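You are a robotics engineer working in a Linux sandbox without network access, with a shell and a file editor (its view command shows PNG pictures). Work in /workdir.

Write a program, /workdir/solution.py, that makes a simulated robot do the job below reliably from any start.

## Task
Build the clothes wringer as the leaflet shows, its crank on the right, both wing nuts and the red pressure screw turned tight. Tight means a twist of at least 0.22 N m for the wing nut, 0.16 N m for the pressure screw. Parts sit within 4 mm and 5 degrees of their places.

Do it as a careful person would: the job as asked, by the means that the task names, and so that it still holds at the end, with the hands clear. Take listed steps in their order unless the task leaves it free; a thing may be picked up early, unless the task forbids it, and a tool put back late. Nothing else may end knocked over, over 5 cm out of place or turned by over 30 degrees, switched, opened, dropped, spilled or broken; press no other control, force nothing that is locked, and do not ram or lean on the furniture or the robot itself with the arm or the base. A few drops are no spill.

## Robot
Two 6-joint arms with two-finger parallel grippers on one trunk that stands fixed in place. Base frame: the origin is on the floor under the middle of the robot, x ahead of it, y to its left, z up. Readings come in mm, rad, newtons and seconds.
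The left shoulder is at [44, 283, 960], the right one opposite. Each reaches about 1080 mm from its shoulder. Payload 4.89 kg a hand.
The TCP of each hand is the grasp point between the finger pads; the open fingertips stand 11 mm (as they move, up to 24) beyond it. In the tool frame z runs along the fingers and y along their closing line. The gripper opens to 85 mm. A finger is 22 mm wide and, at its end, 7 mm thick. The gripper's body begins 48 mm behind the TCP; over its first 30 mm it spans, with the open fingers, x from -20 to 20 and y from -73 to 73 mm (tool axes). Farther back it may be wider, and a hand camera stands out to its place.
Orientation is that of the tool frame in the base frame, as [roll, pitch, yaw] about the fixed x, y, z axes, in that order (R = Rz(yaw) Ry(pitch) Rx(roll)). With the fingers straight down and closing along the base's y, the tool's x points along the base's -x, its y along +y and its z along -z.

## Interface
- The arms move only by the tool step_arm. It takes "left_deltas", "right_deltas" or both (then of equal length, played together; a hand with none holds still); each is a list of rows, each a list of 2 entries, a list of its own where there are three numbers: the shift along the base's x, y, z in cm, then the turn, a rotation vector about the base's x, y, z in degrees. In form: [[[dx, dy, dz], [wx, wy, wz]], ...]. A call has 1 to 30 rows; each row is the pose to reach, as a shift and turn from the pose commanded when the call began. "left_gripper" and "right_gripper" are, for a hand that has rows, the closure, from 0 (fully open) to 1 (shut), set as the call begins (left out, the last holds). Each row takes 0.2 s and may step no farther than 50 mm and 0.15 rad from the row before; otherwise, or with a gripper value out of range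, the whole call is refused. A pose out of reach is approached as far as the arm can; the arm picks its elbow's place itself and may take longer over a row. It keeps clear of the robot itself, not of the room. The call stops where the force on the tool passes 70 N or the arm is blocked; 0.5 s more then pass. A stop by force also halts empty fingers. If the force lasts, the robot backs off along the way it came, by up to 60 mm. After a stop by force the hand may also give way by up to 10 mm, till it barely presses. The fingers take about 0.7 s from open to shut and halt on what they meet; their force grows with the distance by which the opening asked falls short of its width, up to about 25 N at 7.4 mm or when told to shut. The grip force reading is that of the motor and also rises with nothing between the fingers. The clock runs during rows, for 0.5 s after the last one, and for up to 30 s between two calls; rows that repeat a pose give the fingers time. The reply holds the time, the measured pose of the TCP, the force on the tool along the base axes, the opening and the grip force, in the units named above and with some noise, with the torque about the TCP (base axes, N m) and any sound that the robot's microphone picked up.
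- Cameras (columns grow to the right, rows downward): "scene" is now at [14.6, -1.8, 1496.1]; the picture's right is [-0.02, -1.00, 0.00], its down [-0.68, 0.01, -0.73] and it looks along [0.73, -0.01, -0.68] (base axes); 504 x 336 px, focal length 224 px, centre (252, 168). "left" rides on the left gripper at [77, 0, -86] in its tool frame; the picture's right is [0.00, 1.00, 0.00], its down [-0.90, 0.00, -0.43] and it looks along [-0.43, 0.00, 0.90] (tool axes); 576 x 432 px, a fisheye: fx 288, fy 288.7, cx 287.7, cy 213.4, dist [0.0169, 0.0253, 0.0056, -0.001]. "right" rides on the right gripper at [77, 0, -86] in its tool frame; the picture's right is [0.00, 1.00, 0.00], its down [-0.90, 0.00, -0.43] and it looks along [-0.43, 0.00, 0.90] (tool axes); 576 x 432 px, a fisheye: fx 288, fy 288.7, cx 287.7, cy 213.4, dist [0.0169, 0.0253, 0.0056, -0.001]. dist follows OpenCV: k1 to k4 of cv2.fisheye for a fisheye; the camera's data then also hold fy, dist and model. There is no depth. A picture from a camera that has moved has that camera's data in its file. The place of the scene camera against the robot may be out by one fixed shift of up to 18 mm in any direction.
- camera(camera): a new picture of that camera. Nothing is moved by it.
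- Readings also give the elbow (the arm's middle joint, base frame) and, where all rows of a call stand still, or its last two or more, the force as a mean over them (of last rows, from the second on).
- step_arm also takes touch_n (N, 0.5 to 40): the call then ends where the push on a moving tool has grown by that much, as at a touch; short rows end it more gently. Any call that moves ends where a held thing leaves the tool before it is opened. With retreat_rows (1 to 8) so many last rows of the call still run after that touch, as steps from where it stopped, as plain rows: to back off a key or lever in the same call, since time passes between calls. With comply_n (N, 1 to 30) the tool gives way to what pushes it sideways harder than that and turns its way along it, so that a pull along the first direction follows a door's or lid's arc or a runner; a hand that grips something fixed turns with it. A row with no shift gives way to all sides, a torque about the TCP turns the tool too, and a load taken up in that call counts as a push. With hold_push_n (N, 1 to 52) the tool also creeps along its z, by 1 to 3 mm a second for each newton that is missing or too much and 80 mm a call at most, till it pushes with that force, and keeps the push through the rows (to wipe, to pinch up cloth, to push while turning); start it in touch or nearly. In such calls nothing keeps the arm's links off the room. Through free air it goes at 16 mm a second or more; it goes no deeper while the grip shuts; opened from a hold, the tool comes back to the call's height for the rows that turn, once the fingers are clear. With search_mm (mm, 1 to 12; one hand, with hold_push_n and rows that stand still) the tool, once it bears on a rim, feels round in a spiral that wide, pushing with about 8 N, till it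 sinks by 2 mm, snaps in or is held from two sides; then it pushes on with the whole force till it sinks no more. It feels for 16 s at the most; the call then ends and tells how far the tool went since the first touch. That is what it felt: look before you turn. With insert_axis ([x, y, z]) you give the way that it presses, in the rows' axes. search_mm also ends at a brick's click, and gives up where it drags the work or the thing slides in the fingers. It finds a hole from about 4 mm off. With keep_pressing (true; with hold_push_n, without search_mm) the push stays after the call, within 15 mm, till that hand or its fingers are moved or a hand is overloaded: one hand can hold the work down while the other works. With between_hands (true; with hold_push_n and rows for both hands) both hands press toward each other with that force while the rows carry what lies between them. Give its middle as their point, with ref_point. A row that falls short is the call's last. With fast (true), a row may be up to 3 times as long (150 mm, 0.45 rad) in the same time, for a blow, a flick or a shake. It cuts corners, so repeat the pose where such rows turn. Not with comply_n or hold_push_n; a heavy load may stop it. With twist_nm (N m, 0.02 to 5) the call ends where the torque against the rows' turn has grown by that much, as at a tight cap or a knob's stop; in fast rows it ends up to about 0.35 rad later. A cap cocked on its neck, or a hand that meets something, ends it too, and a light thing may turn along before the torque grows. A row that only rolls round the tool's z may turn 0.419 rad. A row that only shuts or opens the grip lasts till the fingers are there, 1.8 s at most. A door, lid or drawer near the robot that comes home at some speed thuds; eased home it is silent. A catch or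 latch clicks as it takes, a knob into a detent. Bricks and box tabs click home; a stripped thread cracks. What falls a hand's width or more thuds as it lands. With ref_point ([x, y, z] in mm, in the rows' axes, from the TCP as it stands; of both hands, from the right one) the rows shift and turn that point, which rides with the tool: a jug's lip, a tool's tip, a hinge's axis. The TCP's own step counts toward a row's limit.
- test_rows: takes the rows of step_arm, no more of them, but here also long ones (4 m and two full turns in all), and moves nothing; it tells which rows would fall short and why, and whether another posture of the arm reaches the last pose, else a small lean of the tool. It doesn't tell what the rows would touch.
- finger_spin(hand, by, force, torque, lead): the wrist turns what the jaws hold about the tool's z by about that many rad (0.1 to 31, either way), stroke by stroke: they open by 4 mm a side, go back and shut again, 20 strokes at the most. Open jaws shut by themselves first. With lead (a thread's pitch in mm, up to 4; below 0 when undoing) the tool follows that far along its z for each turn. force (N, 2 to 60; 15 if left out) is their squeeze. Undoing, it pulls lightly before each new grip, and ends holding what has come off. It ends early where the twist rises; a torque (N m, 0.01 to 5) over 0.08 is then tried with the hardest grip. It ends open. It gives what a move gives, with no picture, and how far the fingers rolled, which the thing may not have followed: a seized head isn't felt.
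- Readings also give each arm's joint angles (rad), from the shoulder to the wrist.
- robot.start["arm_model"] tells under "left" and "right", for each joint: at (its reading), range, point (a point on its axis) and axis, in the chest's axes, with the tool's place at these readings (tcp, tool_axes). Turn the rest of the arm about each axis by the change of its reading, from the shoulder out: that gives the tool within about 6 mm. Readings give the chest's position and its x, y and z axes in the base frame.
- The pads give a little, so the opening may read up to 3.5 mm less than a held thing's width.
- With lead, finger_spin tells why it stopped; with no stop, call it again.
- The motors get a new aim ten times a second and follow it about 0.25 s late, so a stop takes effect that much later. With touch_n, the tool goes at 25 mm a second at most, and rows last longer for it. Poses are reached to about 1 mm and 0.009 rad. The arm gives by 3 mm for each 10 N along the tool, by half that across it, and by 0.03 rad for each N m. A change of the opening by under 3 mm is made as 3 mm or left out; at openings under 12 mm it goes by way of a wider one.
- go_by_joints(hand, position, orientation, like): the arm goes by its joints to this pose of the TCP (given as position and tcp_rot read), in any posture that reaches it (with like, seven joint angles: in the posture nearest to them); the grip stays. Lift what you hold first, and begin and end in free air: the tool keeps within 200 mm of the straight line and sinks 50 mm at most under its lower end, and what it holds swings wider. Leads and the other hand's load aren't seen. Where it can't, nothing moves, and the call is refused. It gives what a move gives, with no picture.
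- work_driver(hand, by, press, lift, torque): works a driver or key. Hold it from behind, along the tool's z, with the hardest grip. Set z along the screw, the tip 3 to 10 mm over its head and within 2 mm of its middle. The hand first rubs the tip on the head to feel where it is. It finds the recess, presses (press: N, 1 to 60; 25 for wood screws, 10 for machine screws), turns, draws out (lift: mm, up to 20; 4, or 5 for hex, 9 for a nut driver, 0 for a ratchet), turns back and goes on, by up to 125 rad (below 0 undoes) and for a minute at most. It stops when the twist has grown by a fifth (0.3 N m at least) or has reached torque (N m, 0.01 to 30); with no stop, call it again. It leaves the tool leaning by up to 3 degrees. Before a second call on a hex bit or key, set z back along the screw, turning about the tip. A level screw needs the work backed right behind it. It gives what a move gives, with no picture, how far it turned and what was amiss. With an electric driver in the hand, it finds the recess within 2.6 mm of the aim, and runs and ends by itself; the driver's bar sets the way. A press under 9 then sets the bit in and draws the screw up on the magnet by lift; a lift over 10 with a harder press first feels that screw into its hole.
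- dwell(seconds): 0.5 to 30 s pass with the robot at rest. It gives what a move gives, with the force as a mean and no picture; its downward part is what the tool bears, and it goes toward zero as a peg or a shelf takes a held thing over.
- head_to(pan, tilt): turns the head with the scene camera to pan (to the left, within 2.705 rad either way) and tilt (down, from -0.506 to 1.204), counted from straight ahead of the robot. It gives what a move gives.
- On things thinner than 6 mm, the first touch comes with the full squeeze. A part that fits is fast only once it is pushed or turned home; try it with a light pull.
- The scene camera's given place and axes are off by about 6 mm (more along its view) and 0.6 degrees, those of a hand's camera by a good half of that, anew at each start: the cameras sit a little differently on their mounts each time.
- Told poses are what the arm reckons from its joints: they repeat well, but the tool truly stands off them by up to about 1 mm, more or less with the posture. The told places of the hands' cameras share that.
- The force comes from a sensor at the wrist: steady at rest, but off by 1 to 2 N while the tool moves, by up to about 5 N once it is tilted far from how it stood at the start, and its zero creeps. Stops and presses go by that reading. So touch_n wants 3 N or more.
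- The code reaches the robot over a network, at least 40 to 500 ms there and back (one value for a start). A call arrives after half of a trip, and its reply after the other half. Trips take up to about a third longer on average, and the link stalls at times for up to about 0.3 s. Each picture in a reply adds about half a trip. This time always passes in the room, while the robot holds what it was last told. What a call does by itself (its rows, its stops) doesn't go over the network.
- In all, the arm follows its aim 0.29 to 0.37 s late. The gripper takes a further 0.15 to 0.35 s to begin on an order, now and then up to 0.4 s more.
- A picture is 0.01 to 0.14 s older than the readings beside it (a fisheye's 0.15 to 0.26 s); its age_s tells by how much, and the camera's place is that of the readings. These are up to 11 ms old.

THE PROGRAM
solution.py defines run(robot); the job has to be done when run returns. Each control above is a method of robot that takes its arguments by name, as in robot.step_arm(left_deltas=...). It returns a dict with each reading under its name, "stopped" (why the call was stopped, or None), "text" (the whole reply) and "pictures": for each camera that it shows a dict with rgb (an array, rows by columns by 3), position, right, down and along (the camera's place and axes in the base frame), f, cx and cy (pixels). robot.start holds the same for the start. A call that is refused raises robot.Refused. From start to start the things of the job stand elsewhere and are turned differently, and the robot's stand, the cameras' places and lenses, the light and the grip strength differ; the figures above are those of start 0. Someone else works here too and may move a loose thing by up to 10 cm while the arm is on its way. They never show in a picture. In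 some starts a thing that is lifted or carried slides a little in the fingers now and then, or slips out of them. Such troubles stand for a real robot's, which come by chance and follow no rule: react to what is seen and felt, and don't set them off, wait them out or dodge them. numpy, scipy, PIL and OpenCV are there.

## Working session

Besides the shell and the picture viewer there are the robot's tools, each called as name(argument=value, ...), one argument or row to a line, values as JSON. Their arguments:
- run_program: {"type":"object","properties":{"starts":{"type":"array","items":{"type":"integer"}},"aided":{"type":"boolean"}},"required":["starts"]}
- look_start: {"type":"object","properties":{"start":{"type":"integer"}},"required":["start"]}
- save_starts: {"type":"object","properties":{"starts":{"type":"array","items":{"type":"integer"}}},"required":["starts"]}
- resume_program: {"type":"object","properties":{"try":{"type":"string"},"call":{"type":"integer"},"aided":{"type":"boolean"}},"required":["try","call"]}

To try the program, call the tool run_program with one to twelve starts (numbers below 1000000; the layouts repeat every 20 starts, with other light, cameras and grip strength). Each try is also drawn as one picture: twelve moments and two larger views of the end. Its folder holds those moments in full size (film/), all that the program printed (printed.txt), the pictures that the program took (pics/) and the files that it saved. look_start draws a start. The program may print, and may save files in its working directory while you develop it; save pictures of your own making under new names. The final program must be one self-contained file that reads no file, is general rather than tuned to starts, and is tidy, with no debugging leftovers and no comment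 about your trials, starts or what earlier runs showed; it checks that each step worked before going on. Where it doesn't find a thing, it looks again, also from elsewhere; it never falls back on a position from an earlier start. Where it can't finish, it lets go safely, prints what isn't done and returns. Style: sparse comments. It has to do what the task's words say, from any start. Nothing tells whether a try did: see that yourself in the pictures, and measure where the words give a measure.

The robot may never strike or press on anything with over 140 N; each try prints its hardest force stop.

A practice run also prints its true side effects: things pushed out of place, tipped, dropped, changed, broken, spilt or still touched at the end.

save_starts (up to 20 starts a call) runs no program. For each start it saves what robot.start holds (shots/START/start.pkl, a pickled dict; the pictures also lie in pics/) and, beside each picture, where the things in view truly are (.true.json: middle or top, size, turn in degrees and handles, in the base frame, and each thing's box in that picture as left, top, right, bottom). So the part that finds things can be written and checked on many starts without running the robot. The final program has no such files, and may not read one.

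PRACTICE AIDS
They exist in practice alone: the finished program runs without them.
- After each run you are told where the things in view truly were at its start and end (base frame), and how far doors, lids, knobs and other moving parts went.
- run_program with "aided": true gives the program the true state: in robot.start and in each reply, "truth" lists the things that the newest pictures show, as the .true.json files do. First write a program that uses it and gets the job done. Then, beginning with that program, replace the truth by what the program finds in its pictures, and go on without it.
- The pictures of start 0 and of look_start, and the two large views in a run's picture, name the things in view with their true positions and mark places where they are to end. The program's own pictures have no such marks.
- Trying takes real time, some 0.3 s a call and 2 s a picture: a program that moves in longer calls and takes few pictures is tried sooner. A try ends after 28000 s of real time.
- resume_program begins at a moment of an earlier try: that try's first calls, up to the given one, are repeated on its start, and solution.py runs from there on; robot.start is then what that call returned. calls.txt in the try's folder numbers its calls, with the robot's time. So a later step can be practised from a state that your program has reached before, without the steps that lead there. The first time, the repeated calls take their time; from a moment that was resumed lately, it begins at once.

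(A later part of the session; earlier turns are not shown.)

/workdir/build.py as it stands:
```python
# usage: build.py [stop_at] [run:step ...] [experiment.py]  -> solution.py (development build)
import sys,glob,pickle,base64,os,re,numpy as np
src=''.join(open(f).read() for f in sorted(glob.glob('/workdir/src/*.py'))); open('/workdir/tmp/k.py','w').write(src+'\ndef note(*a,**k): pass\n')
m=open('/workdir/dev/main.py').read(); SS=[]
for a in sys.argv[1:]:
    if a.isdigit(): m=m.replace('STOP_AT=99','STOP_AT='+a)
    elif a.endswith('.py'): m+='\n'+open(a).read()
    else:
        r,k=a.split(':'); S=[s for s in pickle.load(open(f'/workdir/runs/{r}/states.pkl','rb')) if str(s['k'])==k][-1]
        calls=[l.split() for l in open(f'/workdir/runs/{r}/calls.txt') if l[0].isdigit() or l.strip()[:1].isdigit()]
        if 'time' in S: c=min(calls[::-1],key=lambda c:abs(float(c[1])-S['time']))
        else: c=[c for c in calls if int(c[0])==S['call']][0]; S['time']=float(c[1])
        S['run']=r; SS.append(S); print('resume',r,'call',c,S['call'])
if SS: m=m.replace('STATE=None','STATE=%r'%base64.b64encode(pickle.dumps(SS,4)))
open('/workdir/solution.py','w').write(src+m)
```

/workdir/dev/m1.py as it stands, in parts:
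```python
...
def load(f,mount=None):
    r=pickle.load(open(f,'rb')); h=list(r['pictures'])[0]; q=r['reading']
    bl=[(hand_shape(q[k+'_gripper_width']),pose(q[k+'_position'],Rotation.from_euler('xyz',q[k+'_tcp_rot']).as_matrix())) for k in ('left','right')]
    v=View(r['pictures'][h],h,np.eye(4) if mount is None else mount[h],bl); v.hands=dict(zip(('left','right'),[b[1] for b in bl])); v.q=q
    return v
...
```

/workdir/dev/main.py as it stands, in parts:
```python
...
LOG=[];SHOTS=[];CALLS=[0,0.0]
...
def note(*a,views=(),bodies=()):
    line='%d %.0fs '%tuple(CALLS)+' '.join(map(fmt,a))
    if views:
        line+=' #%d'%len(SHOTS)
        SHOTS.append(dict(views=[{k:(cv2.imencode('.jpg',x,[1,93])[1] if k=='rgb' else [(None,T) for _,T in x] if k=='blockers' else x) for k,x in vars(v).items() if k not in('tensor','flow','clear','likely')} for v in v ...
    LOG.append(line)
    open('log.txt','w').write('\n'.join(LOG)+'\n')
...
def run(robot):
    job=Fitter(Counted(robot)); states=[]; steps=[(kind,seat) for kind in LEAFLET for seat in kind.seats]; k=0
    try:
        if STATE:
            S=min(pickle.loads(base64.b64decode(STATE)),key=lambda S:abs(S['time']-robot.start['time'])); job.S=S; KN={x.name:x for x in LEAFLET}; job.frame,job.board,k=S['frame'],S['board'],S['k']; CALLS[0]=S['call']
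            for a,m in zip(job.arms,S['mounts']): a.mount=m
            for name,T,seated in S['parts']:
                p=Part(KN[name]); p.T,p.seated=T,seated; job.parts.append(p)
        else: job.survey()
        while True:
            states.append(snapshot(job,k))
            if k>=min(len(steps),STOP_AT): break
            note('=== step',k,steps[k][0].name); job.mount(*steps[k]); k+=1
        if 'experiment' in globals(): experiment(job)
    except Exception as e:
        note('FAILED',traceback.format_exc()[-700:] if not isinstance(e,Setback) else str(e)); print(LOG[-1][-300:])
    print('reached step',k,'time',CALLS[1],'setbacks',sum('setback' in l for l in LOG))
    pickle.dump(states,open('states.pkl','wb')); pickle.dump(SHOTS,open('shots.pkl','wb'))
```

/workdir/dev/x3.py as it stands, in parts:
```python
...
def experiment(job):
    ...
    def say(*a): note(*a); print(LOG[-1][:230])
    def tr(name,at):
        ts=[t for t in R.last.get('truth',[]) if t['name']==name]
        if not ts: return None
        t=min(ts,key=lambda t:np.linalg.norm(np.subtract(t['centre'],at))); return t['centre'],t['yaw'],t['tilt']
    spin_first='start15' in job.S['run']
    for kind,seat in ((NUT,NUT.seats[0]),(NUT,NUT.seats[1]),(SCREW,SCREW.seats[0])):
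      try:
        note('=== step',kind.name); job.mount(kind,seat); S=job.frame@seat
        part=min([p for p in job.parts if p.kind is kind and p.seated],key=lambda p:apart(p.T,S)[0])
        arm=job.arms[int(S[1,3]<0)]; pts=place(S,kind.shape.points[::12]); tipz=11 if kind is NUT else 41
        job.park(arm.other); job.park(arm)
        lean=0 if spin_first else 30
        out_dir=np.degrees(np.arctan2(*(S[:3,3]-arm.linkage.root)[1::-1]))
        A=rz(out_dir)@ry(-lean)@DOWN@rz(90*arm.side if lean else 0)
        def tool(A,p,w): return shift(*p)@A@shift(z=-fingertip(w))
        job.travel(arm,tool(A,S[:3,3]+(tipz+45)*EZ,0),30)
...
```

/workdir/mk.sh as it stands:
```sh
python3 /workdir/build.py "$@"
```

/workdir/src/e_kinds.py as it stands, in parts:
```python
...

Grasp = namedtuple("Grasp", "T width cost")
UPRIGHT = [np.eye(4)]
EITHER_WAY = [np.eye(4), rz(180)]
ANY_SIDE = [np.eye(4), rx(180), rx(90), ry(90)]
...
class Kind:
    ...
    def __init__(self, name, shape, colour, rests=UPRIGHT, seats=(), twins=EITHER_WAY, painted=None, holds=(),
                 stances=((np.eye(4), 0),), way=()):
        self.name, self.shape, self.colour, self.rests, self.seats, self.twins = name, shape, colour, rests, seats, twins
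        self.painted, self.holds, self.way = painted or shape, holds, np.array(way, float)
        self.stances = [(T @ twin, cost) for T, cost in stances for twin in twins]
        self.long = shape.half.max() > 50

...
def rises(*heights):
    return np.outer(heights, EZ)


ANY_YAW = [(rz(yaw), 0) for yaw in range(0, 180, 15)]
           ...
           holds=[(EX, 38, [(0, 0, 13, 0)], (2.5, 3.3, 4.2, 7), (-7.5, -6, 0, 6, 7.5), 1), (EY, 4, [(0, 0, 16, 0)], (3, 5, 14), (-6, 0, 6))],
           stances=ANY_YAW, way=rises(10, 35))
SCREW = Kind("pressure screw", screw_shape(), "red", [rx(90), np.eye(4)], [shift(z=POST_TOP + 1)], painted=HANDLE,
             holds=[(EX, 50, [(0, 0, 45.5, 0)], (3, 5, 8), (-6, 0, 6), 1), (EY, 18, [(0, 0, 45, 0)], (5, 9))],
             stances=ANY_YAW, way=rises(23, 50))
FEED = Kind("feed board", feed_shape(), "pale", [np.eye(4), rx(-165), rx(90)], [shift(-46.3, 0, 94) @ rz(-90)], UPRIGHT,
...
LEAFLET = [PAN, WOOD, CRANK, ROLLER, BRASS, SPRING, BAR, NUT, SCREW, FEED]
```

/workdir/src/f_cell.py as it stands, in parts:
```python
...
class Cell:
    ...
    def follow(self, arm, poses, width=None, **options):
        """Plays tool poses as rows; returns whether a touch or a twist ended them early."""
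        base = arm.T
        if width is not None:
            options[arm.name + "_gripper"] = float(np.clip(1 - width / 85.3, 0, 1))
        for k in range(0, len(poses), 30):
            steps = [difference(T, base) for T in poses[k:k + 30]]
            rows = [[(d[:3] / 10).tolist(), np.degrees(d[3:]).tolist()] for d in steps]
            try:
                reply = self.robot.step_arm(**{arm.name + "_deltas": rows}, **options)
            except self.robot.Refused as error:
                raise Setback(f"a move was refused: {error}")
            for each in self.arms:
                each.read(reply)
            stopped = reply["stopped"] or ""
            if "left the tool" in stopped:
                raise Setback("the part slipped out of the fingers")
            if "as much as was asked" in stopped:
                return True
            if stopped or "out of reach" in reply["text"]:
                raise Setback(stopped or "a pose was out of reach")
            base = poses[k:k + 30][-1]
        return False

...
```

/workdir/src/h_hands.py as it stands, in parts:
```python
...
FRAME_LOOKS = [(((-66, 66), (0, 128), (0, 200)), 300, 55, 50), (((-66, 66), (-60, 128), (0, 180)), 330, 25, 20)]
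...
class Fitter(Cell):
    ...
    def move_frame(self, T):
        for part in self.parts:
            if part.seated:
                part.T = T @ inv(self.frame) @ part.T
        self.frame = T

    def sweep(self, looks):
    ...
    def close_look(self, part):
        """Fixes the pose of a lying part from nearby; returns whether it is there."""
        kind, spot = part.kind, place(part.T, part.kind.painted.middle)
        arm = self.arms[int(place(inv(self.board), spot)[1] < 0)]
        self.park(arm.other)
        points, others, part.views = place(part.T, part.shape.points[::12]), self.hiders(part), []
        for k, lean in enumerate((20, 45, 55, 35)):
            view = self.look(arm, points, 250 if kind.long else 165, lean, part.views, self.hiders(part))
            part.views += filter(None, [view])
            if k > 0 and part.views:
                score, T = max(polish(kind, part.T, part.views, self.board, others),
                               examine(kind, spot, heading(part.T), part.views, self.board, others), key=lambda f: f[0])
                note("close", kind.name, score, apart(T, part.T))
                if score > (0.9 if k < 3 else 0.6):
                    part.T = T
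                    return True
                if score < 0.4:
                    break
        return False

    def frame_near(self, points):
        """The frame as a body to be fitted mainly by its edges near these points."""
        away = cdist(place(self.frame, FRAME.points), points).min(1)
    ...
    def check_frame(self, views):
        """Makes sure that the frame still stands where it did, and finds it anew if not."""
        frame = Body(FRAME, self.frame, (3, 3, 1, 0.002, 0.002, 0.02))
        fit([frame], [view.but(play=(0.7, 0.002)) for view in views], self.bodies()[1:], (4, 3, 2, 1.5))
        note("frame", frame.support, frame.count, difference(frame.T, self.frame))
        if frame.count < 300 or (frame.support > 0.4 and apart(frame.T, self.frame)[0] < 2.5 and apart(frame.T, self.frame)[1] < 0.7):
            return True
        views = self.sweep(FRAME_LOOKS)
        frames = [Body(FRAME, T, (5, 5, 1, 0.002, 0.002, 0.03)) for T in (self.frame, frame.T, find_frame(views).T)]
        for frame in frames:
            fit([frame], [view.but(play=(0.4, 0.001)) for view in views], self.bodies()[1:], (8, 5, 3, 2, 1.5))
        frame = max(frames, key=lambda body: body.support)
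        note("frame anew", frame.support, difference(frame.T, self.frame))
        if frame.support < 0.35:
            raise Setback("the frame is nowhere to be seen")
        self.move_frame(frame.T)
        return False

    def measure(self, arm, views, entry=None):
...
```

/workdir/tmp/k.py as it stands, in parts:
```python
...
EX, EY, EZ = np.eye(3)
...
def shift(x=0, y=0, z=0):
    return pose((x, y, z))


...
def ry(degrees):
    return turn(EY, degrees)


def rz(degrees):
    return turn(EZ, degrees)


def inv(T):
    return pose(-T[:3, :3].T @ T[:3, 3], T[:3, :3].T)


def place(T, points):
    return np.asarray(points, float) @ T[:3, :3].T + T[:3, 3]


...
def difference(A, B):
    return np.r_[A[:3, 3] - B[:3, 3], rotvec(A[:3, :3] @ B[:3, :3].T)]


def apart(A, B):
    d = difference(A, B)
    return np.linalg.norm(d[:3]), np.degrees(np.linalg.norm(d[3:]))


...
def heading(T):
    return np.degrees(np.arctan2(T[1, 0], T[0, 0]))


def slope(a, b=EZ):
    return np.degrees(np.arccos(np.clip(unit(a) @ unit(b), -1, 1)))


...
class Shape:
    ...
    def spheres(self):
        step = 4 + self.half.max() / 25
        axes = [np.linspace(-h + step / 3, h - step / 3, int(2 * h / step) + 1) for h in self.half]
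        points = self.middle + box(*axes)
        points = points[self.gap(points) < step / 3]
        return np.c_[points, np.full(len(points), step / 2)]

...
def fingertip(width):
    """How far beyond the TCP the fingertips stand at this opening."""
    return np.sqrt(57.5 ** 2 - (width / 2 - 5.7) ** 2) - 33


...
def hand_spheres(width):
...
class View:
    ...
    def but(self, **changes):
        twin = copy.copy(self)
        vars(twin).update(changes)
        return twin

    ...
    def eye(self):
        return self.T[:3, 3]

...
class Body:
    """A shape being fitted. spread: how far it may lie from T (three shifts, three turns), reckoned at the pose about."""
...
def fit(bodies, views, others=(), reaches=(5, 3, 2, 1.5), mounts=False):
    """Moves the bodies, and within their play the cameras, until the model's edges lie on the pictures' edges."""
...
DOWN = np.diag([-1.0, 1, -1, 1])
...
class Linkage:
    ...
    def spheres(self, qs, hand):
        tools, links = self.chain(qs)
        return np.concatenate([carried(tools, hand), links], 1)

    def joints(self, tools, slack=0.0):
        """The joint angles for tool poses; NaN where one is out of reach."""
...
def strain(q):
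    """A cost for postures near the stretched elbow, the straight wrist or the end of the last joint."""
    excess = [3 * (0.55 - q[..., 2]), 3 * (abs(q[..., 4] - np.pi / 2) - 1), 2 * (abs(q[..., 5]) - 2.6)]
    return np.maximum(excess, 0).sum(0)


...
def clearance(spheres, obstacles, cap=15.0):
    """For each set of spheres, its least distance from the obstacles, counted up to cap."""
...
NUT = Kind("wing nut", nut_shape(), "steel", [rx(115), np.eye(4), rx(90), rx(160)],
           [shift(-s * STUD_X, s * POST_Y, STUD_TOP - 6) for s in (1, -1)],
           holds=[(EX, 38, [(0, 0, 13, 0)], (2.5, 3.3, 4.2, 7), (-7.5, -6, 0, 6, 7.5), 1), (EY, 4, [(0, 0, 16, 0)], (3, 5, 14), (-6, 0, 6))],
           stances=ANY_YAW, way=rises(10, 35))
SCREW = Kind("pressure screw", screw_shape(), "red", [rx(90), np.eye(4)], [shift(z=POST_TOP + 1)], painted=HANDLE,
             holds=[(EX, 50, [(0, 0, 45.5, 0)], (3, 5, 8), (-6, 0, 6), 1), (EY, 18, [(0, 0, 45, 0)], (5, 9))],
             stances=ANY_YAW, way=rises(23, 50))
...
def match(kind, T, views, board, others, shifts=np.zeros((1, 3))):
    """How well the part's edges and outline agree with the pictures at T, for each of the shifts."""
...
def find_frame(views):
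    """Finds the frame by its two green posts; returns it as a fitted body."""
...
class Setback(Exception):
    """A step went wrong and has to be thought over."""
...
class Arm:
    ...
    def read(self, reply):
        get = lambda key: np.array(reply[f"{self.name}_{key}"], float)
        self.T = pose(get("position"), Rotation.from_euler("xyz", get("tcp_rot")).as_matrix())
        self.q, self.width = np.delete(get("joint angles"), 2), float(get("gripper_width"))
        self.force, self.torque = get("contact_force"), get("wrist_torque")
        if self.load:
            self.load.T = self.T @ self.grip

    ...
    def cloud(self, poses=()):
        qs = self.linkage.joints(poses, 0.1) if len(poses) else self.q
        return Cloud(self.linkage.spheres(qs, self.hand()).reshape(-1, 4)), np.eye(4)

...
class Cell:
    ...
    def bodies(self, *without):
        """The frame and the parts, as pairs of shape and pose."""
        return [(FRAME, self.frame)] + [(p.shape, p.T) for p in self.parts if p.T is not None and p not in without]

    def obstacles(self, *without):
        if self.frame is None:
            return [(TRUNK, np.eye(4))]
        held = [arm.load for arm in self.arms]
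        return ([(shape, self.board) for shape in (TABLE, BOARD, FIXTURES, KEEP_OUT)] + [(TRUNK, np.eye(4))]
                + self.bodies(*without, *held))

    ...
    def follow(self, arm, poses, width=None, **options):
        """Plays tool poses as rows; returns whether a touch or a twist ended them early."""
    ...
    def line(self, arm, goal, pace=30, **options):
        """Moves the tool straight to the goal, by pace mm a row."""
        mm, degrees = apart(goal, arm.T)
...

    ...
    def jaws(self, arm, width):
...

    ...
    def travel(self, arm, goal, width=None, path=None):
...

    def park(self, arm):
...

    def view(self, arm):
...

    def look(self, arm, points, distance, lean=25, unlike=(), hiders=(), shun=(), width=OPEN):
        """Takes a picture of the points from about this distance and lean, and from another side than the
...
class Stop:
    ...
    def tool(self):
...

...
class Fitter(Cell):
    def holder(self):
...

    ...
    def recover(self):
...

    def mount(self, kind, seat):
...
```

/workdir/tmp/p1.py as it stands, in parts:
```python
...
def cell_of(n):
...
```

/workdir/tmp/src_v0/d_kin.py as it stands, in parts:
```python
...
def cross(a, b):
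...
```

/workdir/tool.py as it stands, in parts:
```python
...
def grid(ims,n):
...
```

View /workdir/runs/016_start15/film.png

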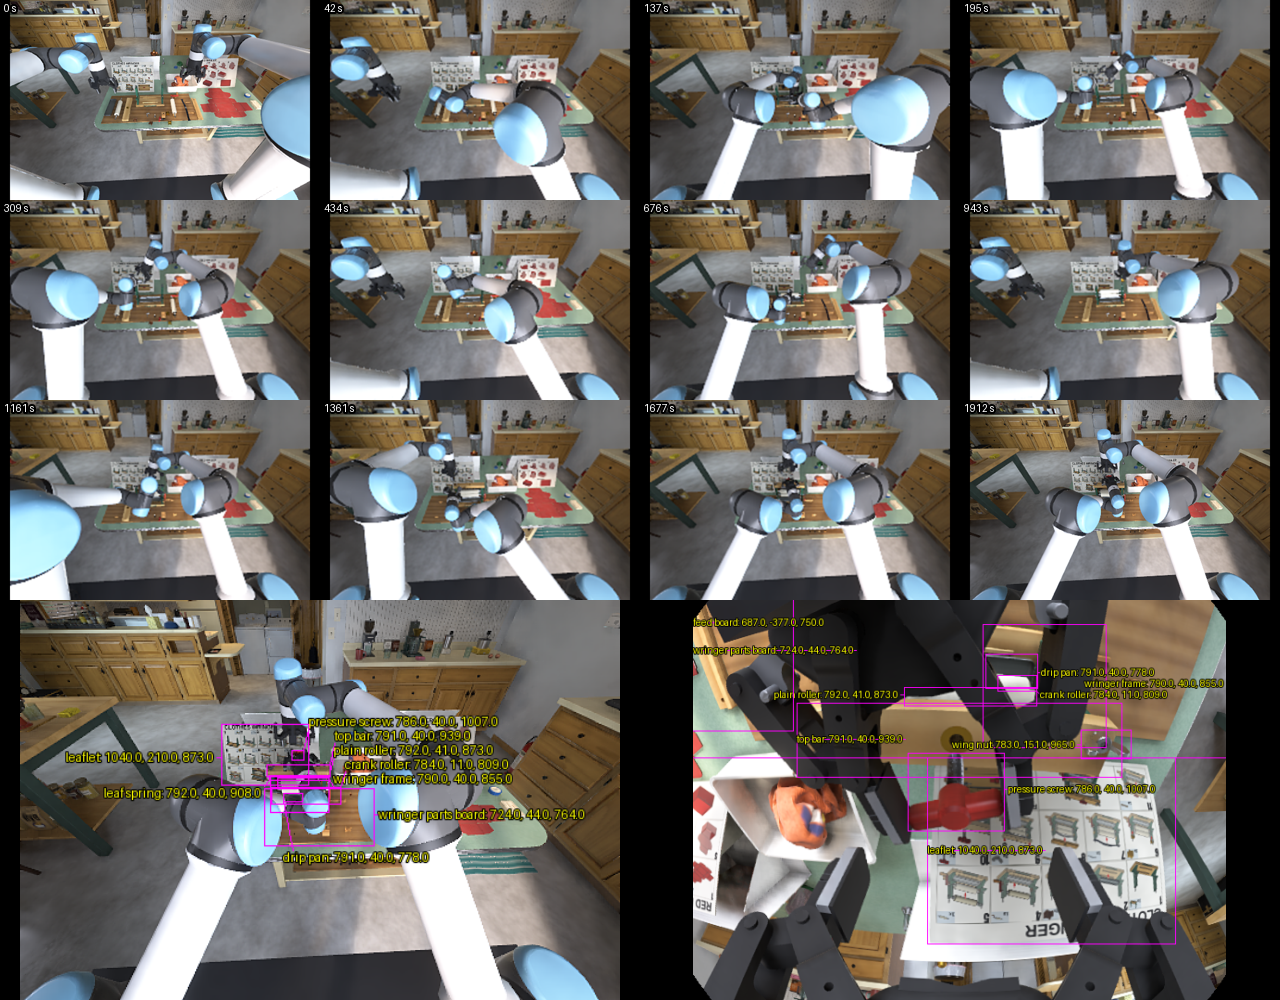

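```bash
cd /workdir && export OMP_NUM_THREADS=1 OPENBLAS_NUM_THREADS=1
cat > src/i_threads.py <<'E'


# ---------------------------------------------------------------- turning nuts and the screw

NOTCH = 7.5


class Builder(Fitter):
    def read_wings(self, part, seat, views):
        """Finds a nut's or screw's heading and height on its thread; returns how far it has sunk, or None."""
        kind, others = part.kind, self.bodies(part)
        shifts, tried, found = rises(*np.arange(-16, 3, 1.0)), [], []
        for yaw in range(0, 180, 8):
            T = self.frame @ seat @ rz(yaw)
            scores = match(kind, T, views, None, others, shifts)
            tried.append((scores.max(), shift(*shifts[scores.argmax()]) @ T))
        for _, T in sorted(tried, key=lambda t: -t[0])[:4]:
            body = Body(kind.shape, T, (1.5, 1.5, 2, 0.02, 0.02, 0.15))
            fit([body], [view.but(play=(0.4, 0.001)) for view in views], others, (3, 2, 1.5))
            found.append(body)
        body = max(found, key=lambda b: b.support)
        note("wings", body.support, body.count, difference(inv(self.frame) @ body.T, seat), views=views, bodies=[body])
        if body.support < 0.25:
            return None
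        part.T = body.T
        return (seat - inv(self.frame) @ body.T)[2, 3]

    def swing(self, part, seat, lengths=(24, 12)):
        """The arm, its hold on the part's axis, and the headings between which it can best swing that hold."""
        thread, best = part.kind.thread, (np.inf,)
        axis = shift(*part.T[:2, 3], (self.frame @ seat)[2, 3] + thread.level)
        hand = hand_spheres(thread.span + 14)
        for arm, lean, flip in itertools.product(self.arms, (0, 15, 30, 45, 60, 75), (0, 180)):
            hold = shift(z=6) @ ry(-lean) @ DOWN @ shift(-5 * (lean > 0), 0, 6 - fingertip(thread.core)) @ rz(flip)
            tools = np.array([axis @ rz(-NOTCH * k) @ hold for k in range(48)])
            qs = arm.linkage.joints(tools)
            costs = strain(qs) + 0 * arm.linkage.joints(shift(z=45) @ tools)[:, 0]
            within = np.isfinite(costs)
            rooms = clearance(arm.linkage.spheres(qs[within], hand), self.obstacles(part) + [arm.other.parked], 2) if within.any() else 0
            costs[within] += np.where(rooms > 0.9, 0, np.inf)
            for length, first in itertools.product(lengths, range(48)):
                run = (first + np.arange(length + 1)) % 48
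                cost = costs[run].max() + 12 / length + np.abs(np.diff(qs[run], axis=0)).max() + np.abs(qs[run, 5]).max() / 10
                if cost < best[0] and np.abs(np.diff(qs[run], axis=0)).max() < 0.4:
                    best = cost, arm, axis, hold, -NOTCH * first, NOTCH * length
        if best[0] == np.inf:
            raise Setback(f"there is no way to turn the {part.kind.name}")
        note("swing", best[0], best[1].name, slope(best[3][:3, 2], -EZ), best[4:])
        return best[1:]
E
python3 - <<'E'
s=open('/workdir/src/e_kinds.py').read()
s=s.replace('''Grasp = namedtuple("Grasp", "T width cost")
''','''Grasp = namedtuple("Grasp", "T width cost")
Thread = namedtuple("Thread", "core span level pitch tight")
''')
s=s.replace("stances=((np.eye(4), 0),), way=()):","stances=((np.eye(4), 0),), way=(), thread=None):")
s=s.replace("self.painted, self.holds, self.way = painted or shape, holds, np.array(way, float)","self.painted, self.holds, self.way, self.thread = painted or shape, holds, np.array(way, float), thread")
s=s.replace("stances=ANY_YAW, way=rises(10, 35))","stances=ANY_YAW, way=rises(10, 35), thread=Thread(15, 38, -6, 1.0, 0.22))")
s=s.replace("stances=ANY_YAW, way=rises(23, 50))","stances=ANY_YAW, way=rises(23, 50), thread=Thread(18, 50, 28, 1.5, 0.16))")
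open('/workdir/src/e_kinds.py','w').write(s)
s=open('/workdir/src/h_hands.py').read()
s=s.replace('''            return True
        views = self.sweep(FRAME_LOOKS)
''','''            return True
        self.refind_frame()
        return False

    def refind_frame(self):
        views = self.sweep(FRAME_LOOKS)
''').replace("for T in (self.frame, frame.T, find_frame(views).T)]","for T in (self.frame, find_frame(views).T)]").replace('''        self.move_frame(frame.T)
        return False
''','''        self.move_frame(frame.T)
''')
open('/workdir/src/h_hands.py','w').write(s)
s=open('/workdir/dev/main.py').read().replace('job=Fitter(','job=Builder(');open('/workdir/dev/main.py','w').write(s)
E
./mk.sh && cat > tmp/p3.py <<'E'
import sys,time; sys.path[:0]=['/workdir/dev','/workdir/tmp']
from p1 import *
for n in map(int,sys.argv[1:]):
    c=cell_of(n); c.__class__=Builder; line=[]
    for kind in LEAFLET[:-1]:
        for p,seat in zip([p for p in c.parts if p.kind is kind],kind.seats):
            p.T=c.frame@seat
            if kind.thread:
                t=time.time()
                try: arm,axis,hold,a,l=c.swing(p,seat); qs=arm.linkage.joints([axis@rz(a-k)@hold for k in np.arange(0,l+1,7.5)]); line.append('%s lean%d%s from%d by%d st%.1f'%(arm.name[0],slope(hold[:3,2],-EZ)+.5,'^v'[int(hold[2,0]<0)],(a+180)%360-180,l,strain(qs).max()))
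                except Setback: line.append('NONE')
    print(n,'%.0f'%c.frame[0,3],' | '.join(line),'%.1fs'%(time.time()-t))
E
python3 tmp/p3.py 15 9 0 13 1 4 5 7 8 10 11 19
```

```text
15 786 l lean15^ from-97 by180 st0.0 | r lean0^ from105 by180 st0.0 | l lean0^ from75 by180 st0.0 0.1s
9 789 l lean15^ from-105 by180 st0.0 | r lean0^ from105 by180 st0.0 | r lean0^ from112 by180 st0.0 0.1s
0 827 l lean0^ from75 by180 st0.0 | r lean0^ from105 by180 st0.0 | l lean15v from22 by90 st0.0 0.1s
13 890 l lean15v from30 by90 st0.0 | r lean60v from60 by90 st0.0 | r lean60v from67 by90 st0.0 0.1s
1 933 l lean30v from37 by90 st0.0 | r lean60v from60 by90 st0.0 | r lean60v from67 by90 st0.0 0.1s
4 948 l lean75v from30 by90 st0.0 | r lean75v from52 by90 st0.0 | r lean45v from60 by90 st0.0 0.1s
5 986 r lean60v from67 by90 st0.0 | r lean75v from45 by90 st0.0 | r lean60v from52 by90 st0.0 0.1s
7 933 l lean15v from37 by90 st0.0 | l lean45v from22 by90 st0.0 | l lean30v from37 by90 st0.0 0.1s
8 949 l lean75v from37 by90 st0.0 | r lean60v from60 by90 st0.0 | l lean45v from30 by90 st0.0 0.1s
10 938 l lean15v from37 by90 st0.0 | r lean60v from67 by90 st0.0 | l lean60v from30 by90 st0.0 0.1s
11 936 l lean75v from37 by90 st0.0 | r lean75v from60 by90 st0.0 | l lean45v from30 by90 st0.0 0.1s
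19 935 l lean60v from30 by90 st0.0 | r lean45v from52 by90 st0.0 | l lean60v from22 by90 st0.0 0.1s
```

```bash
cd /workdir && export OMP_NUM_THREADS=1 OPENBLAS_NUM_THREADS=1 && cat > dev/x4.py <<'E'
def experiment(job):
    R=job.robot
    def say(*a): note(*a); print(LOG[-1][:330])
    def tr(arm,name,at):
        job.view(arm); ts=[t for t in R.last.get('truth',[]) if t['name']==name]
        if not ts: return '?'
        t=min(ts,key=lambda t:np.linalg.norm(np.subtract(t['centre'],at))); return '%d,%d,%d/%d'%(*t['centre'],t['yaw'])
    for kind,seat,lengths,cap in ((NUT,NUT.seats[0],(24,12),0.34),(NUT,NUT.seats[1],(12,),1.0),(SCREW,SCREW.seats[0],(12,),0.7)):
      try:
        note('=== step',kind.name); job.mount(kind,seat); S=job.frame@seat; th=kind.thread
        part=min([p for p in job.parts if p.kind is kind and p.seated],key=lambda p:apart(p.T,S)[0]); pts=place(S,kind.shape.points[::12])
        arm,axis,hold,top,length=job.swing(part,seat,lengths); job.park(arm.other); wide=th.span+14
        at=lambda h,z=0: shift(z=z)@axis@rz(h)@hold
        job.travel(arm,at(top-length/2,45),wide); vs=[job.view(arm)]
        vs+=filter(None,[job.look(arm.other,pts,170,65,vs,job.bodies(part),[arm.cloud([at(top-k,z) for k in np.linspace(0,length,7) for z in (0,45)])])])
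        sunk=job.read_wings(part,seat,vs); axis[:2,3]=part.T[:2,3]; end=top-length; h=end+(heading(part.T)-end)%length
        def arc(a,b,step=8,lead=0,**o):
            n=int(abs(a-b)/step)+1; return job.follow(arm,[at(x,lead*(x-a)/360) for x in np.linspace(a,b,n+1)[1:]]+[at(b,lead*(b-a)/360)]*2,**o)
        job.travel(arm,at(h,45),wide); s=job.line(arm,at(h),touch_n=4); say(LOG[-2][-40:],'sunk',sunk,'h',h,s,tr(arm.other,kind.name,S[:3,3])); total=0; log=[]; t0=CALLS[1]
        twist=lambda: (arm.torque-M0+np.cross(arm.T[:3,3]-axis[:3,3],arm.force-F0)/1000)[2]
        for k in range(int(11*360/length)):
            M0,F0=arm.torque.copy(),arm.force.copy()
            job.jaws(arm,0); w=arm.width; f1=np.linalg.norm(arm.force-F0)
            s=arc(h,end,lead=th.pitch+0.5,twist_nm=0.12) if h-end>1 else False
            now=end if not s else h-(h-heading(arm.T@inv(hold)))%360
            total+=h-now
            if k<4 or s or k%(720/length)==0: log.append('[%d w%.0f f%.0f,%.0f m%.2f %s]'%(total,w,f1,np.linalg.norm(arm.force-F0),twist(),tr(arm.other,kind.name,S[:3,3])))
            if s: break
            job.jaws(arm,wide); arc(end,top,16,fast=True); h=top
        for j in range(0,len(log),6): say(*log[j:j+6])
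        say('time',CALLS[1]-t0,R.last['stopped']); cur=[]
        for k in range(60):
            if now-4<end-8:
                job.jaws(arm,wide); arc(now,now+length); now+=length; job.jaws(arm,0); cur.append('|w%.0f'%arm.width)
            now-=4; job.follow(arm,[at(now)]*3); m=twist(); cur.append('%.2f'%m)
            if abs(m)>cap or 'crack' in R.last['text']: break
        say(*cur,'w',arm.width,arm.force-F0,tr(arm.other,kind.name,S[:3,3]))
        job.jaws(arm,wide); job.line(arm,shift(z=45)@arm.T); say('sunk',job.read_wings(part,seat,[job.view(arm),job.view(arm.other)])); job.refind_frame(); print(LOG[-1])
      except Exception as e:
        say('EXC',str(e) if isinstance(e,Setback) else traceback.format_exc()[-220:])
        try: job.recover()
        except Exception: pass
        if job.holder() or not isinstance(e,Setback): break
E
./mk.sh 9 014_start9:9 014_start15:9 dev/x4.py
```

```text
resume 014_start9 call ['599', '1053.6', 's', 'camera'] 599
resume 014_start15 call ['610', '1232.9', 's', 'camera'] 610
```

resume_program(
  try="014_start15",
  call=610,
  aided=true,
)

```text
start 15: the program ran to its end; ended at 1627 s after 143 calls; force stops 0; side effects: wringer nut1 is still touched; picture: runs/017_start15/film.png
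truly, at the start (base frame, mm): wringer frame middle [785.0, 40.0, 855.0], turned -90.0 degrees; drip pan middle [728.0, 393.0, 756.0], turned 179.0 degrees; wooden bearing middle [570.0, 159.0, 760.0], turned -81.0 degrees; brass bearing middle [622.0, -107.0, 763.0], turned 1.0 degrees; wooden bearing middle [543.0, 34.0, 751.0], turned 64.0 degrees; brass bearing middle [537.0, -115.0, 754.0], turned 92.0 degrees; crank roller middle [729.0, -192.0, 771.0], turned 0.0 degrees; plain roller middle [700.0, 314.0, 771.0], turned 0.0 degrees; leaf spring middle [678.0, -271.0, 761.0], turned -177.0 degrees; top bar middle [695.0, 235.0, 766.0], turned 0.0 degrees; feed board middle [687.0, -377.0, 750.0], turned 180.0 degrees; wing nut middle [631.0, 60.0, 755.0], turned -30.0 degrees; wing nut middle [605.0, 0.0, 759.0], turned 0.0 degrees; pressure screw middle [569.0, -57.0, 758.0], turned 169.0 degrees; red mailer left inner wall middle [690.0, -458.0, 741.0], turned to 0.0 degrees (shut 90.0, open 0.0); wringer parts board middle [725.0, 40.0, 764.0], turned -90.0 degrees
truly, at the end (base frame, mm): wringer frame middle [752.0, 37.0, 855.0], turned -75.0 degrees; drip pan middle [754.0, 34.0, 778.0], turned 106.0 degrees; wooden bearing middle [723.0, 144.0, 830.0], turned -75.0 degrees; brass bearing middle [724.0, 144.0, 882.0], turned -75.0 degrees; wooden bearing middle [781.0, -69.0, 830.0], turned 105.0 degrees; brass bearing middle [782.0, -68.0, 882.0], turned 105.0 degrees; crank roller middle [755.0, 8.0, 809.0], turned -75.0 degrees; plain roller middle [753.0, 38.0, 873.0], turned 105.0 degrees; leaf spring middle [753.0, 38.0, 908.0], turned -75.0 degrees; top bar middle [753.0, 38.0, 939.0], turned 105.0 degrees; feed board middle [687.0,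 -377.0, 750.0], turned 180.0 degrees; wing nut middle [710.0, 139.0, 959.0], turned 56.0 degrees; wing nut middle [501.0, -440.0, 1062.0], turned -90.0 degrees; pressure screw middle [571.0, -57.0, 758.0], turned 169.0 degrees; red mailer left front ear middle [605.0, -541.0, 741.0], turned to -0.0 degrees (shut 90.0, open 0.0); red mailer left inner wall middle [690.0, -458.0, 741.0], turned to 0.0 degrees (shut 90.0, open 0.0)
truly, parts that move: red mailer left inner wall turns from 90 (shut) to 0 (open) degrees: 0 at the start, 0 to 0 on the way, 0 at the end; red mailer left front ear turns from 90 (shut) to 0 (open) degrees: -0 at the start, -0 to -0 on the way, -0 at the end; red mailer left wall top turns from 90 (shut) to 0 (open) degrees: 0 at the start, 0 to 0 on the way, 0 at the end; red mailer left outer wall turns from 90 (shut) to 0 (open) degrees: -0 at the start, -0 to -0 on the way, -0 at the end
651 1322s 296s swing 0.79 left 15.00 (-97.5 180.0) sunk 1.67 h -119.37 False 772,151,965/61
707 1500s EXC stopped in row 6 (left hand): the torque grew by the amount asked; the commanded pose is now the measured one
753 1626s EXC the wing nut could not be put in
reached step 9 time 1626.4 setbacks 4
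```

```bash
cd /workdir && export OMP_NUM_THREADS=1 OPENBLAS_NUM_THREADS=1 && python3 - <<'E'
s=open('src/f_cell.py').read()
s=s.replace('''if "as much as was asked" in stopped:''','''if "asked" in stopped:''')
open('src/f_cell.py','w').write(s)
s=open('src/e_kinds.py').read().replace("Thread(15, 38, -6,","Thread(15, 38, -5,").replace("Thread(18, 50, 28,","Thread(18, 50, 29,");open('src/e_kinds.py','w').write(s)
s=open('dev/x4.py').read()
s=s.replace('''        try: job.recover()
        except Exception: pass
        if job.holder() or not isinstance(e,Setback): break''','''        break''').replace("if k<4 or s or k%(720/length)==0","if k<3 or s or k%(720/length)==0")
open('dev/x4.py','w').write(s)
E
./mk.sh 9 014_start9:9 014_start15:9 dev/x4.py
```

```text
resume 014_start9 call ['599', '1053.6', 's', 'camera'] 599
resume 014_start15 call ['610', '1232.9', 's', 'camera'] 610
```

resume_program(
  try="014_start15",
  call=610,
  aided=true,
)

```text
start 15: the program ran to its end; ended at 2325 s after 459 calls; force stops 0; side effects: wringer bar is still touched; wringer thumb is still touched; picture: runs/018_start15/film.png
truly, at the start (base frame, mm): wringer frame middle [785.0, 40.0, 855.0], turned -90.0 degrees; drip pan middle [728.0, 393.0, 756.0], turned 179.0 degrees; wooden bearing middle [570.0, 159.0, 760.0], turned -81.0 degrees; brass bearing middle [622.0, -107.0, 763.0], turned 1.0 degrees; wooden bearing middle [543.0, 34.0, 751.0], turned 64.0 degrees; brass bearing middle [537.0, -115.0, 754.0], turned 92.0 degrees; crank roller middle [729.0, -192.0, 771.0], turned 0.0 degrees; plain roller middle [700.0, 314.0, 771.0], turned 0.0 degrees; leaf spring middle [678.0, -271.0, 761.0], turned -177.0 degrees; top bar middle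 [695.0, 235.0, 766.0], turned 0.0 degrees; feed board middle [687.0, -377.0, 750.0], turned 180.0 degrees; wing nut middle [631.0, 60.0, 755.0], turned -30.0 degrees; wing nut middle [605.0, 0.0, 759.0], turned 0.0 degrees; pressure screw middle [569.0, -57.0, 758.0], turned 169.0 degrees; red mailer left inner wall middle [690.0, -458.0, 741.0], turned to 0.0 degrees (shut 90.0, open 0.0); wringer parts board middle [725.0, 40.0, 764.0], turned -90.0 degrees
truly, at the end (base frame, mm): wringer frame middle [769.0, 38.0, 855.0], turned -83.0 degrees; drip pan middle [769.0, 37.0, 778.0], turned 97.0 degrees; wooden bearing middle [756.0, 148.0, 830.0], turned -83.0 degrees; brass bearing middle [756.0, 148.0, 882.0], turned -83.0 degrees; wooden bearing middle [783.0, -71.0, 830.0], turned 97.0 degrees; brass bearing middle [784.0, -71.0, 882.0], turned 97.0 degrees; crank roller middle [767.0, 10.0, 810.0], turned -83.0 degrees; plain roller middle [770.0, 40.0, 873.0], turned 97.0 degrees; leaf spring middle [770.0, 38.0, 908.0], turned -83.0 degrees; top bar middle [769.0, 38.0, 939.0], turned 97.0 degrees; feed board middle [687.0, -377.0, 750.0], turned 180.0 degrees; wing nut middle [742.0, 145.0, 959.0], turned 43.0 degrees; wing nut middle [798.0, -69.0, 962.0], turned -148.0 degrees; pressure screw middle [769.0, 38.0, 949.0], turned -112.0 degrees; wringer parts board middle [726.0, 53.0, 764.0], turned -90.0 degrees; leaflet middle [1040.0, 210.0, 873.0], turned -92.0 degrees
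truly, parts that move: red mailer left inner wall turns from 90 (shut) to 0 (open) degrees: 0 at the start, 0 to 0 on the way, 0 at the end; red mailer left front ear turns from 90 (shut) to 0 (open) degrees: -0 at the start, -0 to -0 on the way, -0 at the end; red mailer left wall top turns from 90 (shut) to 0 (open) degrees: 0 at the start, 0 to 0 on the way, 0 at the end; red mailer left outer wall turns from 90 (shut) to 0 (open) degrees: -0 at the start, -0 to -0 on the way, -0 at the end
651 1324s 298s swing 0.79 left 15.00 (-97.5 180.0) sunk 1.53 h -119.13 False 772,151,965/61
707 1504s [158 w15 f2,2 m-0.00 772,151,965/-98] [338 w15 f1,2 m0.01 772,151,965/83] [518 w15 f1,6 m0.01 772,151,964/-96] [878 w15 f2,2 m0.02 772,151,963/-96] [1598 w15 f1,5 m0.02 772,151,961/-93] [2178 w15 f1,2 m-0.14 772,151,959/61]
707 1504s time 180.60 None
715 1515s 0.12 0.16 0.17 0.21 0.32 0.31 0.42 w 14.90 (9.4 4.1 -0.5) 771,151,960/34
719 1520s sunk 8.29
729 1546s frame anew 0.55 (-0.5 0.9 0.1 0.0 -0.1 -0.1)
769 1633s 609s swing 1.21 right 0.00 (-120.0 90.0) sunk 2.00 h -135.29 False 800,-70,965/45
820 1762s [74 w15 f1,4 m0.01 800,-70,965/-29] [164 w38 f5,7 m0.03 800,-70,965/-119] [254 w15 f6,8 m0.04 800,-70,965/152] [794 w15 f4,11 m0.07 795,-70,963/-26] [1054 w38 f3,2 m-0.01 794,-71,963/76]
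820 1762s time 129.30 None
890 1877s 0.16 0.24 0.22 0.15 |w15 0.03 0.07 0.01 0.06 0.05 0.05 0.06 0.08 0.04 0.07 0.08 0.09 0.08 0.11 0.14 0.11 0.15 0.09 0.01 0.01 0.03 0.06 0.04 |w38 -0.01 0.06 0.04 0.05 0.05 0.03 0.06 0.07 0.08 0.07 0.09 0.09 0.08 0.09 0.08 0.09 0.07 0.05 0.07 0.09 0.09 0.07 |w15 0.01 -0.03 0.01 0.04 0.01 0.05 0.05 0.03 0.01 0.03 0.03 w 1
894 1882s sunk 5.70
904 1908s frame anew 0.48 (-14.6 -3.1 0.4 0.1 -0.2 7.2)
971 2064s 040s swing 1.21 right 0.00 (-112.5 90.0) sunk 0.04 h -158.18 False 770,38,957/111
1069 2325s EXC the part slipped out of the fingers
reached step 9 time 2325.2 setbacks 1
```

```bash
cd /workdir && tail -32 runs/018_start15/log.txt | cut -c1-200; grep -E "wings|swing" runs/018_start15/log.txt | cut -c1-120; tail -8 runs/018_start15/calls.txt
```

```text
761 1609s swing 1.21 right 0.00 (-120.0 90.0)
766 1627s wings 0.45 298.67 (0.6 0.3 -2.0 -0.0 -0.5 44.7) #12
769 1633s 609s swing 1.21 right 0.00 (-120.0 90.0) sunk 2.00 h -135.29 False 800,-70,965/45
819 1762s   reply step_arm stopped in row 12 (right hand): the torque grew by the amount asked; the commanded pose is now the measured one ()
820 1762s [74 w15 f1,4 m0.01 800,-70,965/-29] [164 w38 f5,7 m0.03 800,-70,965/-119] [254 w15 f6,8 m0.04 800,-70,965/152] [794 w15 f4,11 m0.07 795,-70,963/-26] [1054 w38 f3,2 m-0.01 794,-71,963/76]
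820 1762s time 129.30 None
890 1877s 0.16 0.24 0.22 0.15 |w15 0.03 0.07 0.01 0.06 0.05 0.05 0.06 0.08 0.04 0.07 0.08 0.09 0.08 0.11 0.14 0.11 0.15 0.09 0.01 0.01 0.03 0.06 0.04 |w38 -0.01 0.06 0.04 0.05 0.05 0.03 0.06 0.07 0.08
894 1882s wings 0.48 283.04 (-1.1 -0.2 -5.7 -0.2 -0.2 31.9) #13
894 1882s sunk 5.70
904 1908s frame anew 0.48 (-14.6 -3.1 0.4 0.1 -0.2 7.2)
904 1908s === step pressure screw
908 1919s close pressure screw 0.38 (59.3 89.7)
926 1969s close pressure screw 1.07 (3.9 3.8)
926 1969s plan pressure screw seat (2.0 right 2.5)
928 1977s pregrasp 0.42 210.44 (-0.3 0.7 -1.0 -1.2 0.7 -0.3) #14
930 1981s setback the fingers met something
935 1989s close pressure screw 0.99 (0.8 1.6)
935 1989s plan pressure screw seat (2.2 right 2.9)
937 1995s pregrasp 0.44 210.44 (-0.1 1.0 -1.3 -0.9 0.4 -0.4) #15
943 2006s grip 49.90 50 (2.6 -0.3 1.0)
945 2008s measure 0.39 195.44 (-1.3 -0.2 -0.9 1.5 3.6 -0.1) (0.2 0.5 1.2) #16
945 2008s plan pressure screw seat (0.3 right 3.2)
949 2018s frame 0.59 193.99 (-0.2 -1.1 -0.6 -0.0 -0.0 0.3)
949 2018s measure 0.49 367.98 (2.2 0.8 2.2 -0.0 -5.0 0.3) (0.5 0.3 0.3) 0.46 5.26 (-0.2 0.1 -0.0 -0.0 -0.0 0.0) #17
955 2028s measure 0.40 516.71 (-0.2 -0.5 -1.2 -0.6 0.7 -0.9) (0.5 0.3 0.4) 0.45 15.87 (0.0 0.4 -0.0 -0.0 -0.0 0.0) #18
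959 2036s descend 0.70 (3.8 1.8 1.1) (0.0 -0.0 0.0)
963 2040s confirm 0.37 306.00 0.56 2.89 (-2.4 1.1 -0.4 1.1 2.7 -3.4) #19
963 2040s swing 1.21 right 0.00 (-112.5 90.0)
968 2058s wings 0.43 334.86 (-0.3 0.9 -0.0 1.1 -0.1 104.7) #20
971 2064s 040s swing 1.21 right 0.00 (-112.5 90.0) sunk 0.04 h -158.18 False 770,38,957/111
1069 2325s   reply step_arm stopped in row 1 (right hand): the held thing left the tool; the commanded pose is now the measured one ()
1069 2325s EXC the part slipped out of the fingers
643 1298s swing 0.79 left 15.00 (-97.5 180.0)
648 1317s wings 0.51 294.87 (-0.1 0.2 -1.5 -1.4 -0.3 60.8) #5
651 1324s 298s swing 0.79 left 15.00 (-97.5 180.0) sunk 1.53 h -119.13 False 772,151,965/61
719 1520s wings 0.46 224.81 (-0.4 0.6 -8.3 -0.2 -0.1 34.5) #6
761 1609s swing 1.21 right 0.00 (-120.0 90.0)
766 1627s wings 0.45 298.67 (0.6 0.3 -2.0 -0.0 -0.5 44.7) #12
769 1633s 609s swing 1.21 right 0.00 (-120.0 90.0) sunk 2.00 h -135.29 False 800,-70,965/45
894 1882s wings 0.48 283.04 (-1.1 -0.2 -5.7 -0.2 -0.2 31.9) #13
963 2040s swing 1.21 right 0.00 (-112.5 90.0)
968 2058s wings 0.43 334.86 (-0.3 0.9 -0.0 1.1 -0.1 104.7) #20
971 2064s 040s swing 1.21 right 0.00 (-112.5 90.0) sunk 0.04 h -158.18 False 770,38,957/111
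1062 2306.7 s step_arm
1063 2309.4 s step_arm
1064 2311.9 s step_arm
1065 2314.2 s step_arm
1066 2317.9 s step_arm
1067 2320.6 s step_arm
1068 2323.7 s step_arm
1069 2325.2 s step_arm
```

```bash
cd /workdir && python3 -c "
import cv2
im=cv2.imread('runs/018_start15/film.png'); cv2.imwrite('tmp/a.png',im[600:,620:])
"; ls runs/018_start15/pics | tail -4
```

```text
997_right.json
997_right.png
999_right.json
999_right.png
```

```bash
cd /workdir && ls runs/018_start15/pics/*.png | sort -V | tail -7; python3 - <<'E'
import cv2,glob,re,numpy as np,tool,json
fs=sorted(glob.glob('runs/018_start15/pics/*.png'),key=lambda f:int(re.findall(r'(\d+)_\w+\.png',f)[0]))[-5:]
ims=[]
for f in fs:
    c=json.load(open(f[:-4]+'.json')); c={k:(np.array(v) if isinstance(v,list) else v) for k,v in c.items()}; c['rgb']=cv2.imread(f)[...,::-1]
    if 'position' not in c: print(c.keys()); break
    ims.append(tool.gam(tool.view(c,(769,38,965),55,330)))
im=cv2.imread('runs/018_start15/film.png')[600:,690:1230]; ims.append(cv2.resize(im,(330,245)))
cv2.imwrite('tmp/a.png',tool.grid(ims,3))
E
```

```text
runs/018_start15/pics/1032_left.png
runs/018_start15/pics/1035_left.png
runs/018_start15/pics/1038_left.png
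runs/018_start15/pics/1044_left.png
runs/018_start15/pics/1049_left.png
runs/018_start15/pics/1074_left.png
runs/018_start15/pics/1108_left.png
```

View /workdir/tmp/a.png

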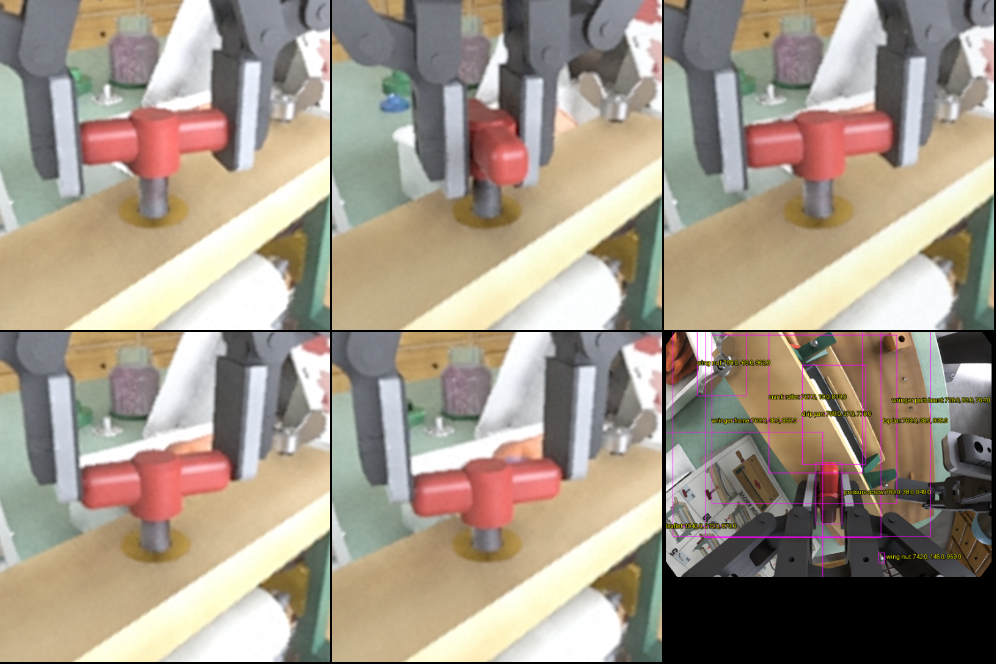

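```bash
cd /workdir && export OMP_NUM_THREADS=1 OPENBLAS_NUM_THREADS=1
cat > dev/x5.py <<'E'
def experiment(job):
    R=job.robot
    def say(*a): note(*a); print(LOG[-1][:330])
    def tr(arm,name,at):
        job.view(arm); ts=[t for t in R.last.get('truth',[]) if t['name']==name]
        if not ts: return '?'
        t=min(ts,key=lambda t:np.linalg.norm(np.subtract(t['centre'],at))); return '%d,%d,%d/%d'%(*t['centre'],t['yaw'])
    kind,seat,lengths=SCREW,SCREW.seats[0],(12,)
    job.mount(kind,seat); S=job.frame@seat; th=kind.thread
    part=[p for p in job.parts if p.kind is kind][0]; pts=place(S,kind.shape.points[::12])
    arm,axis,hold,top,length=job.swing(part,seat,lengths); job.park(arm.other); wide=th.span+14
    at=lambda h,z=0: shift(z=z)@axis@rz(h)@hold
    job.travel(arm,at(top-length/2,45),wide); vs=[job.view(arm)]
    vs+=filter(None,[job.look(arm.other,pts,170,65,vs,job.bodies(part),[arm.cloud([at(top-k,z) for k in np.linspace(0,length,7) for z in (0,45)])])])
    sunk=job.read_wings(part,seat,vs); axis[:2,3]=part.T[:2,3]; end=top-length; h=end+(heading(part.T)-end)%length
    def arc(a,b,step=8,lead=0,**o):
        n=int(abs(a-b)/step)+1; return job.follow(arm,[at(x,lead*(x-a)/360) for x in np.linspace(a,b,n+1)[1:]]+[at(b,lead*(b-a)/360)]*2,**o)
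    job.travel(arm,at(h,45),wide); job.line(arm,at(h),touch_n=4); F0,M0=arm.force.copy(),arm.torque.copy(); say(arm.name,slope(hold[:3,2],-EZ),top,axis[:3,3],list(R.last.keys())[2:12])
    def lg(tag,h): note(tag,difference(arm.T,at(h)),arm.force-F0,'%.2f'%(arm.torque-M0)[2],'%.1f'%arm.width)
    for k in range(11):
        job.jaws(arm,0); lg('shut',h); arc(h,end,lead=1.5,twist_nm=0.12); lg('turn',end); note(tr(arm.other,kind.name,S[:3,3]))
        job.jaws(arm,wide); lg('open',end); arc(end,top,16,fast=True); h=top; lg('back',h)
    print(R.last['text'][:700])
E
./mk.sh 9 014_start9:9 014_start15:9 dev/x5.py
```

```text
resume 014_start9 call ['599', '1053.6', 's', 'camera'] 599
resume 014_start15 call ['610', '1232.9', 's', 'camera'] 610
```

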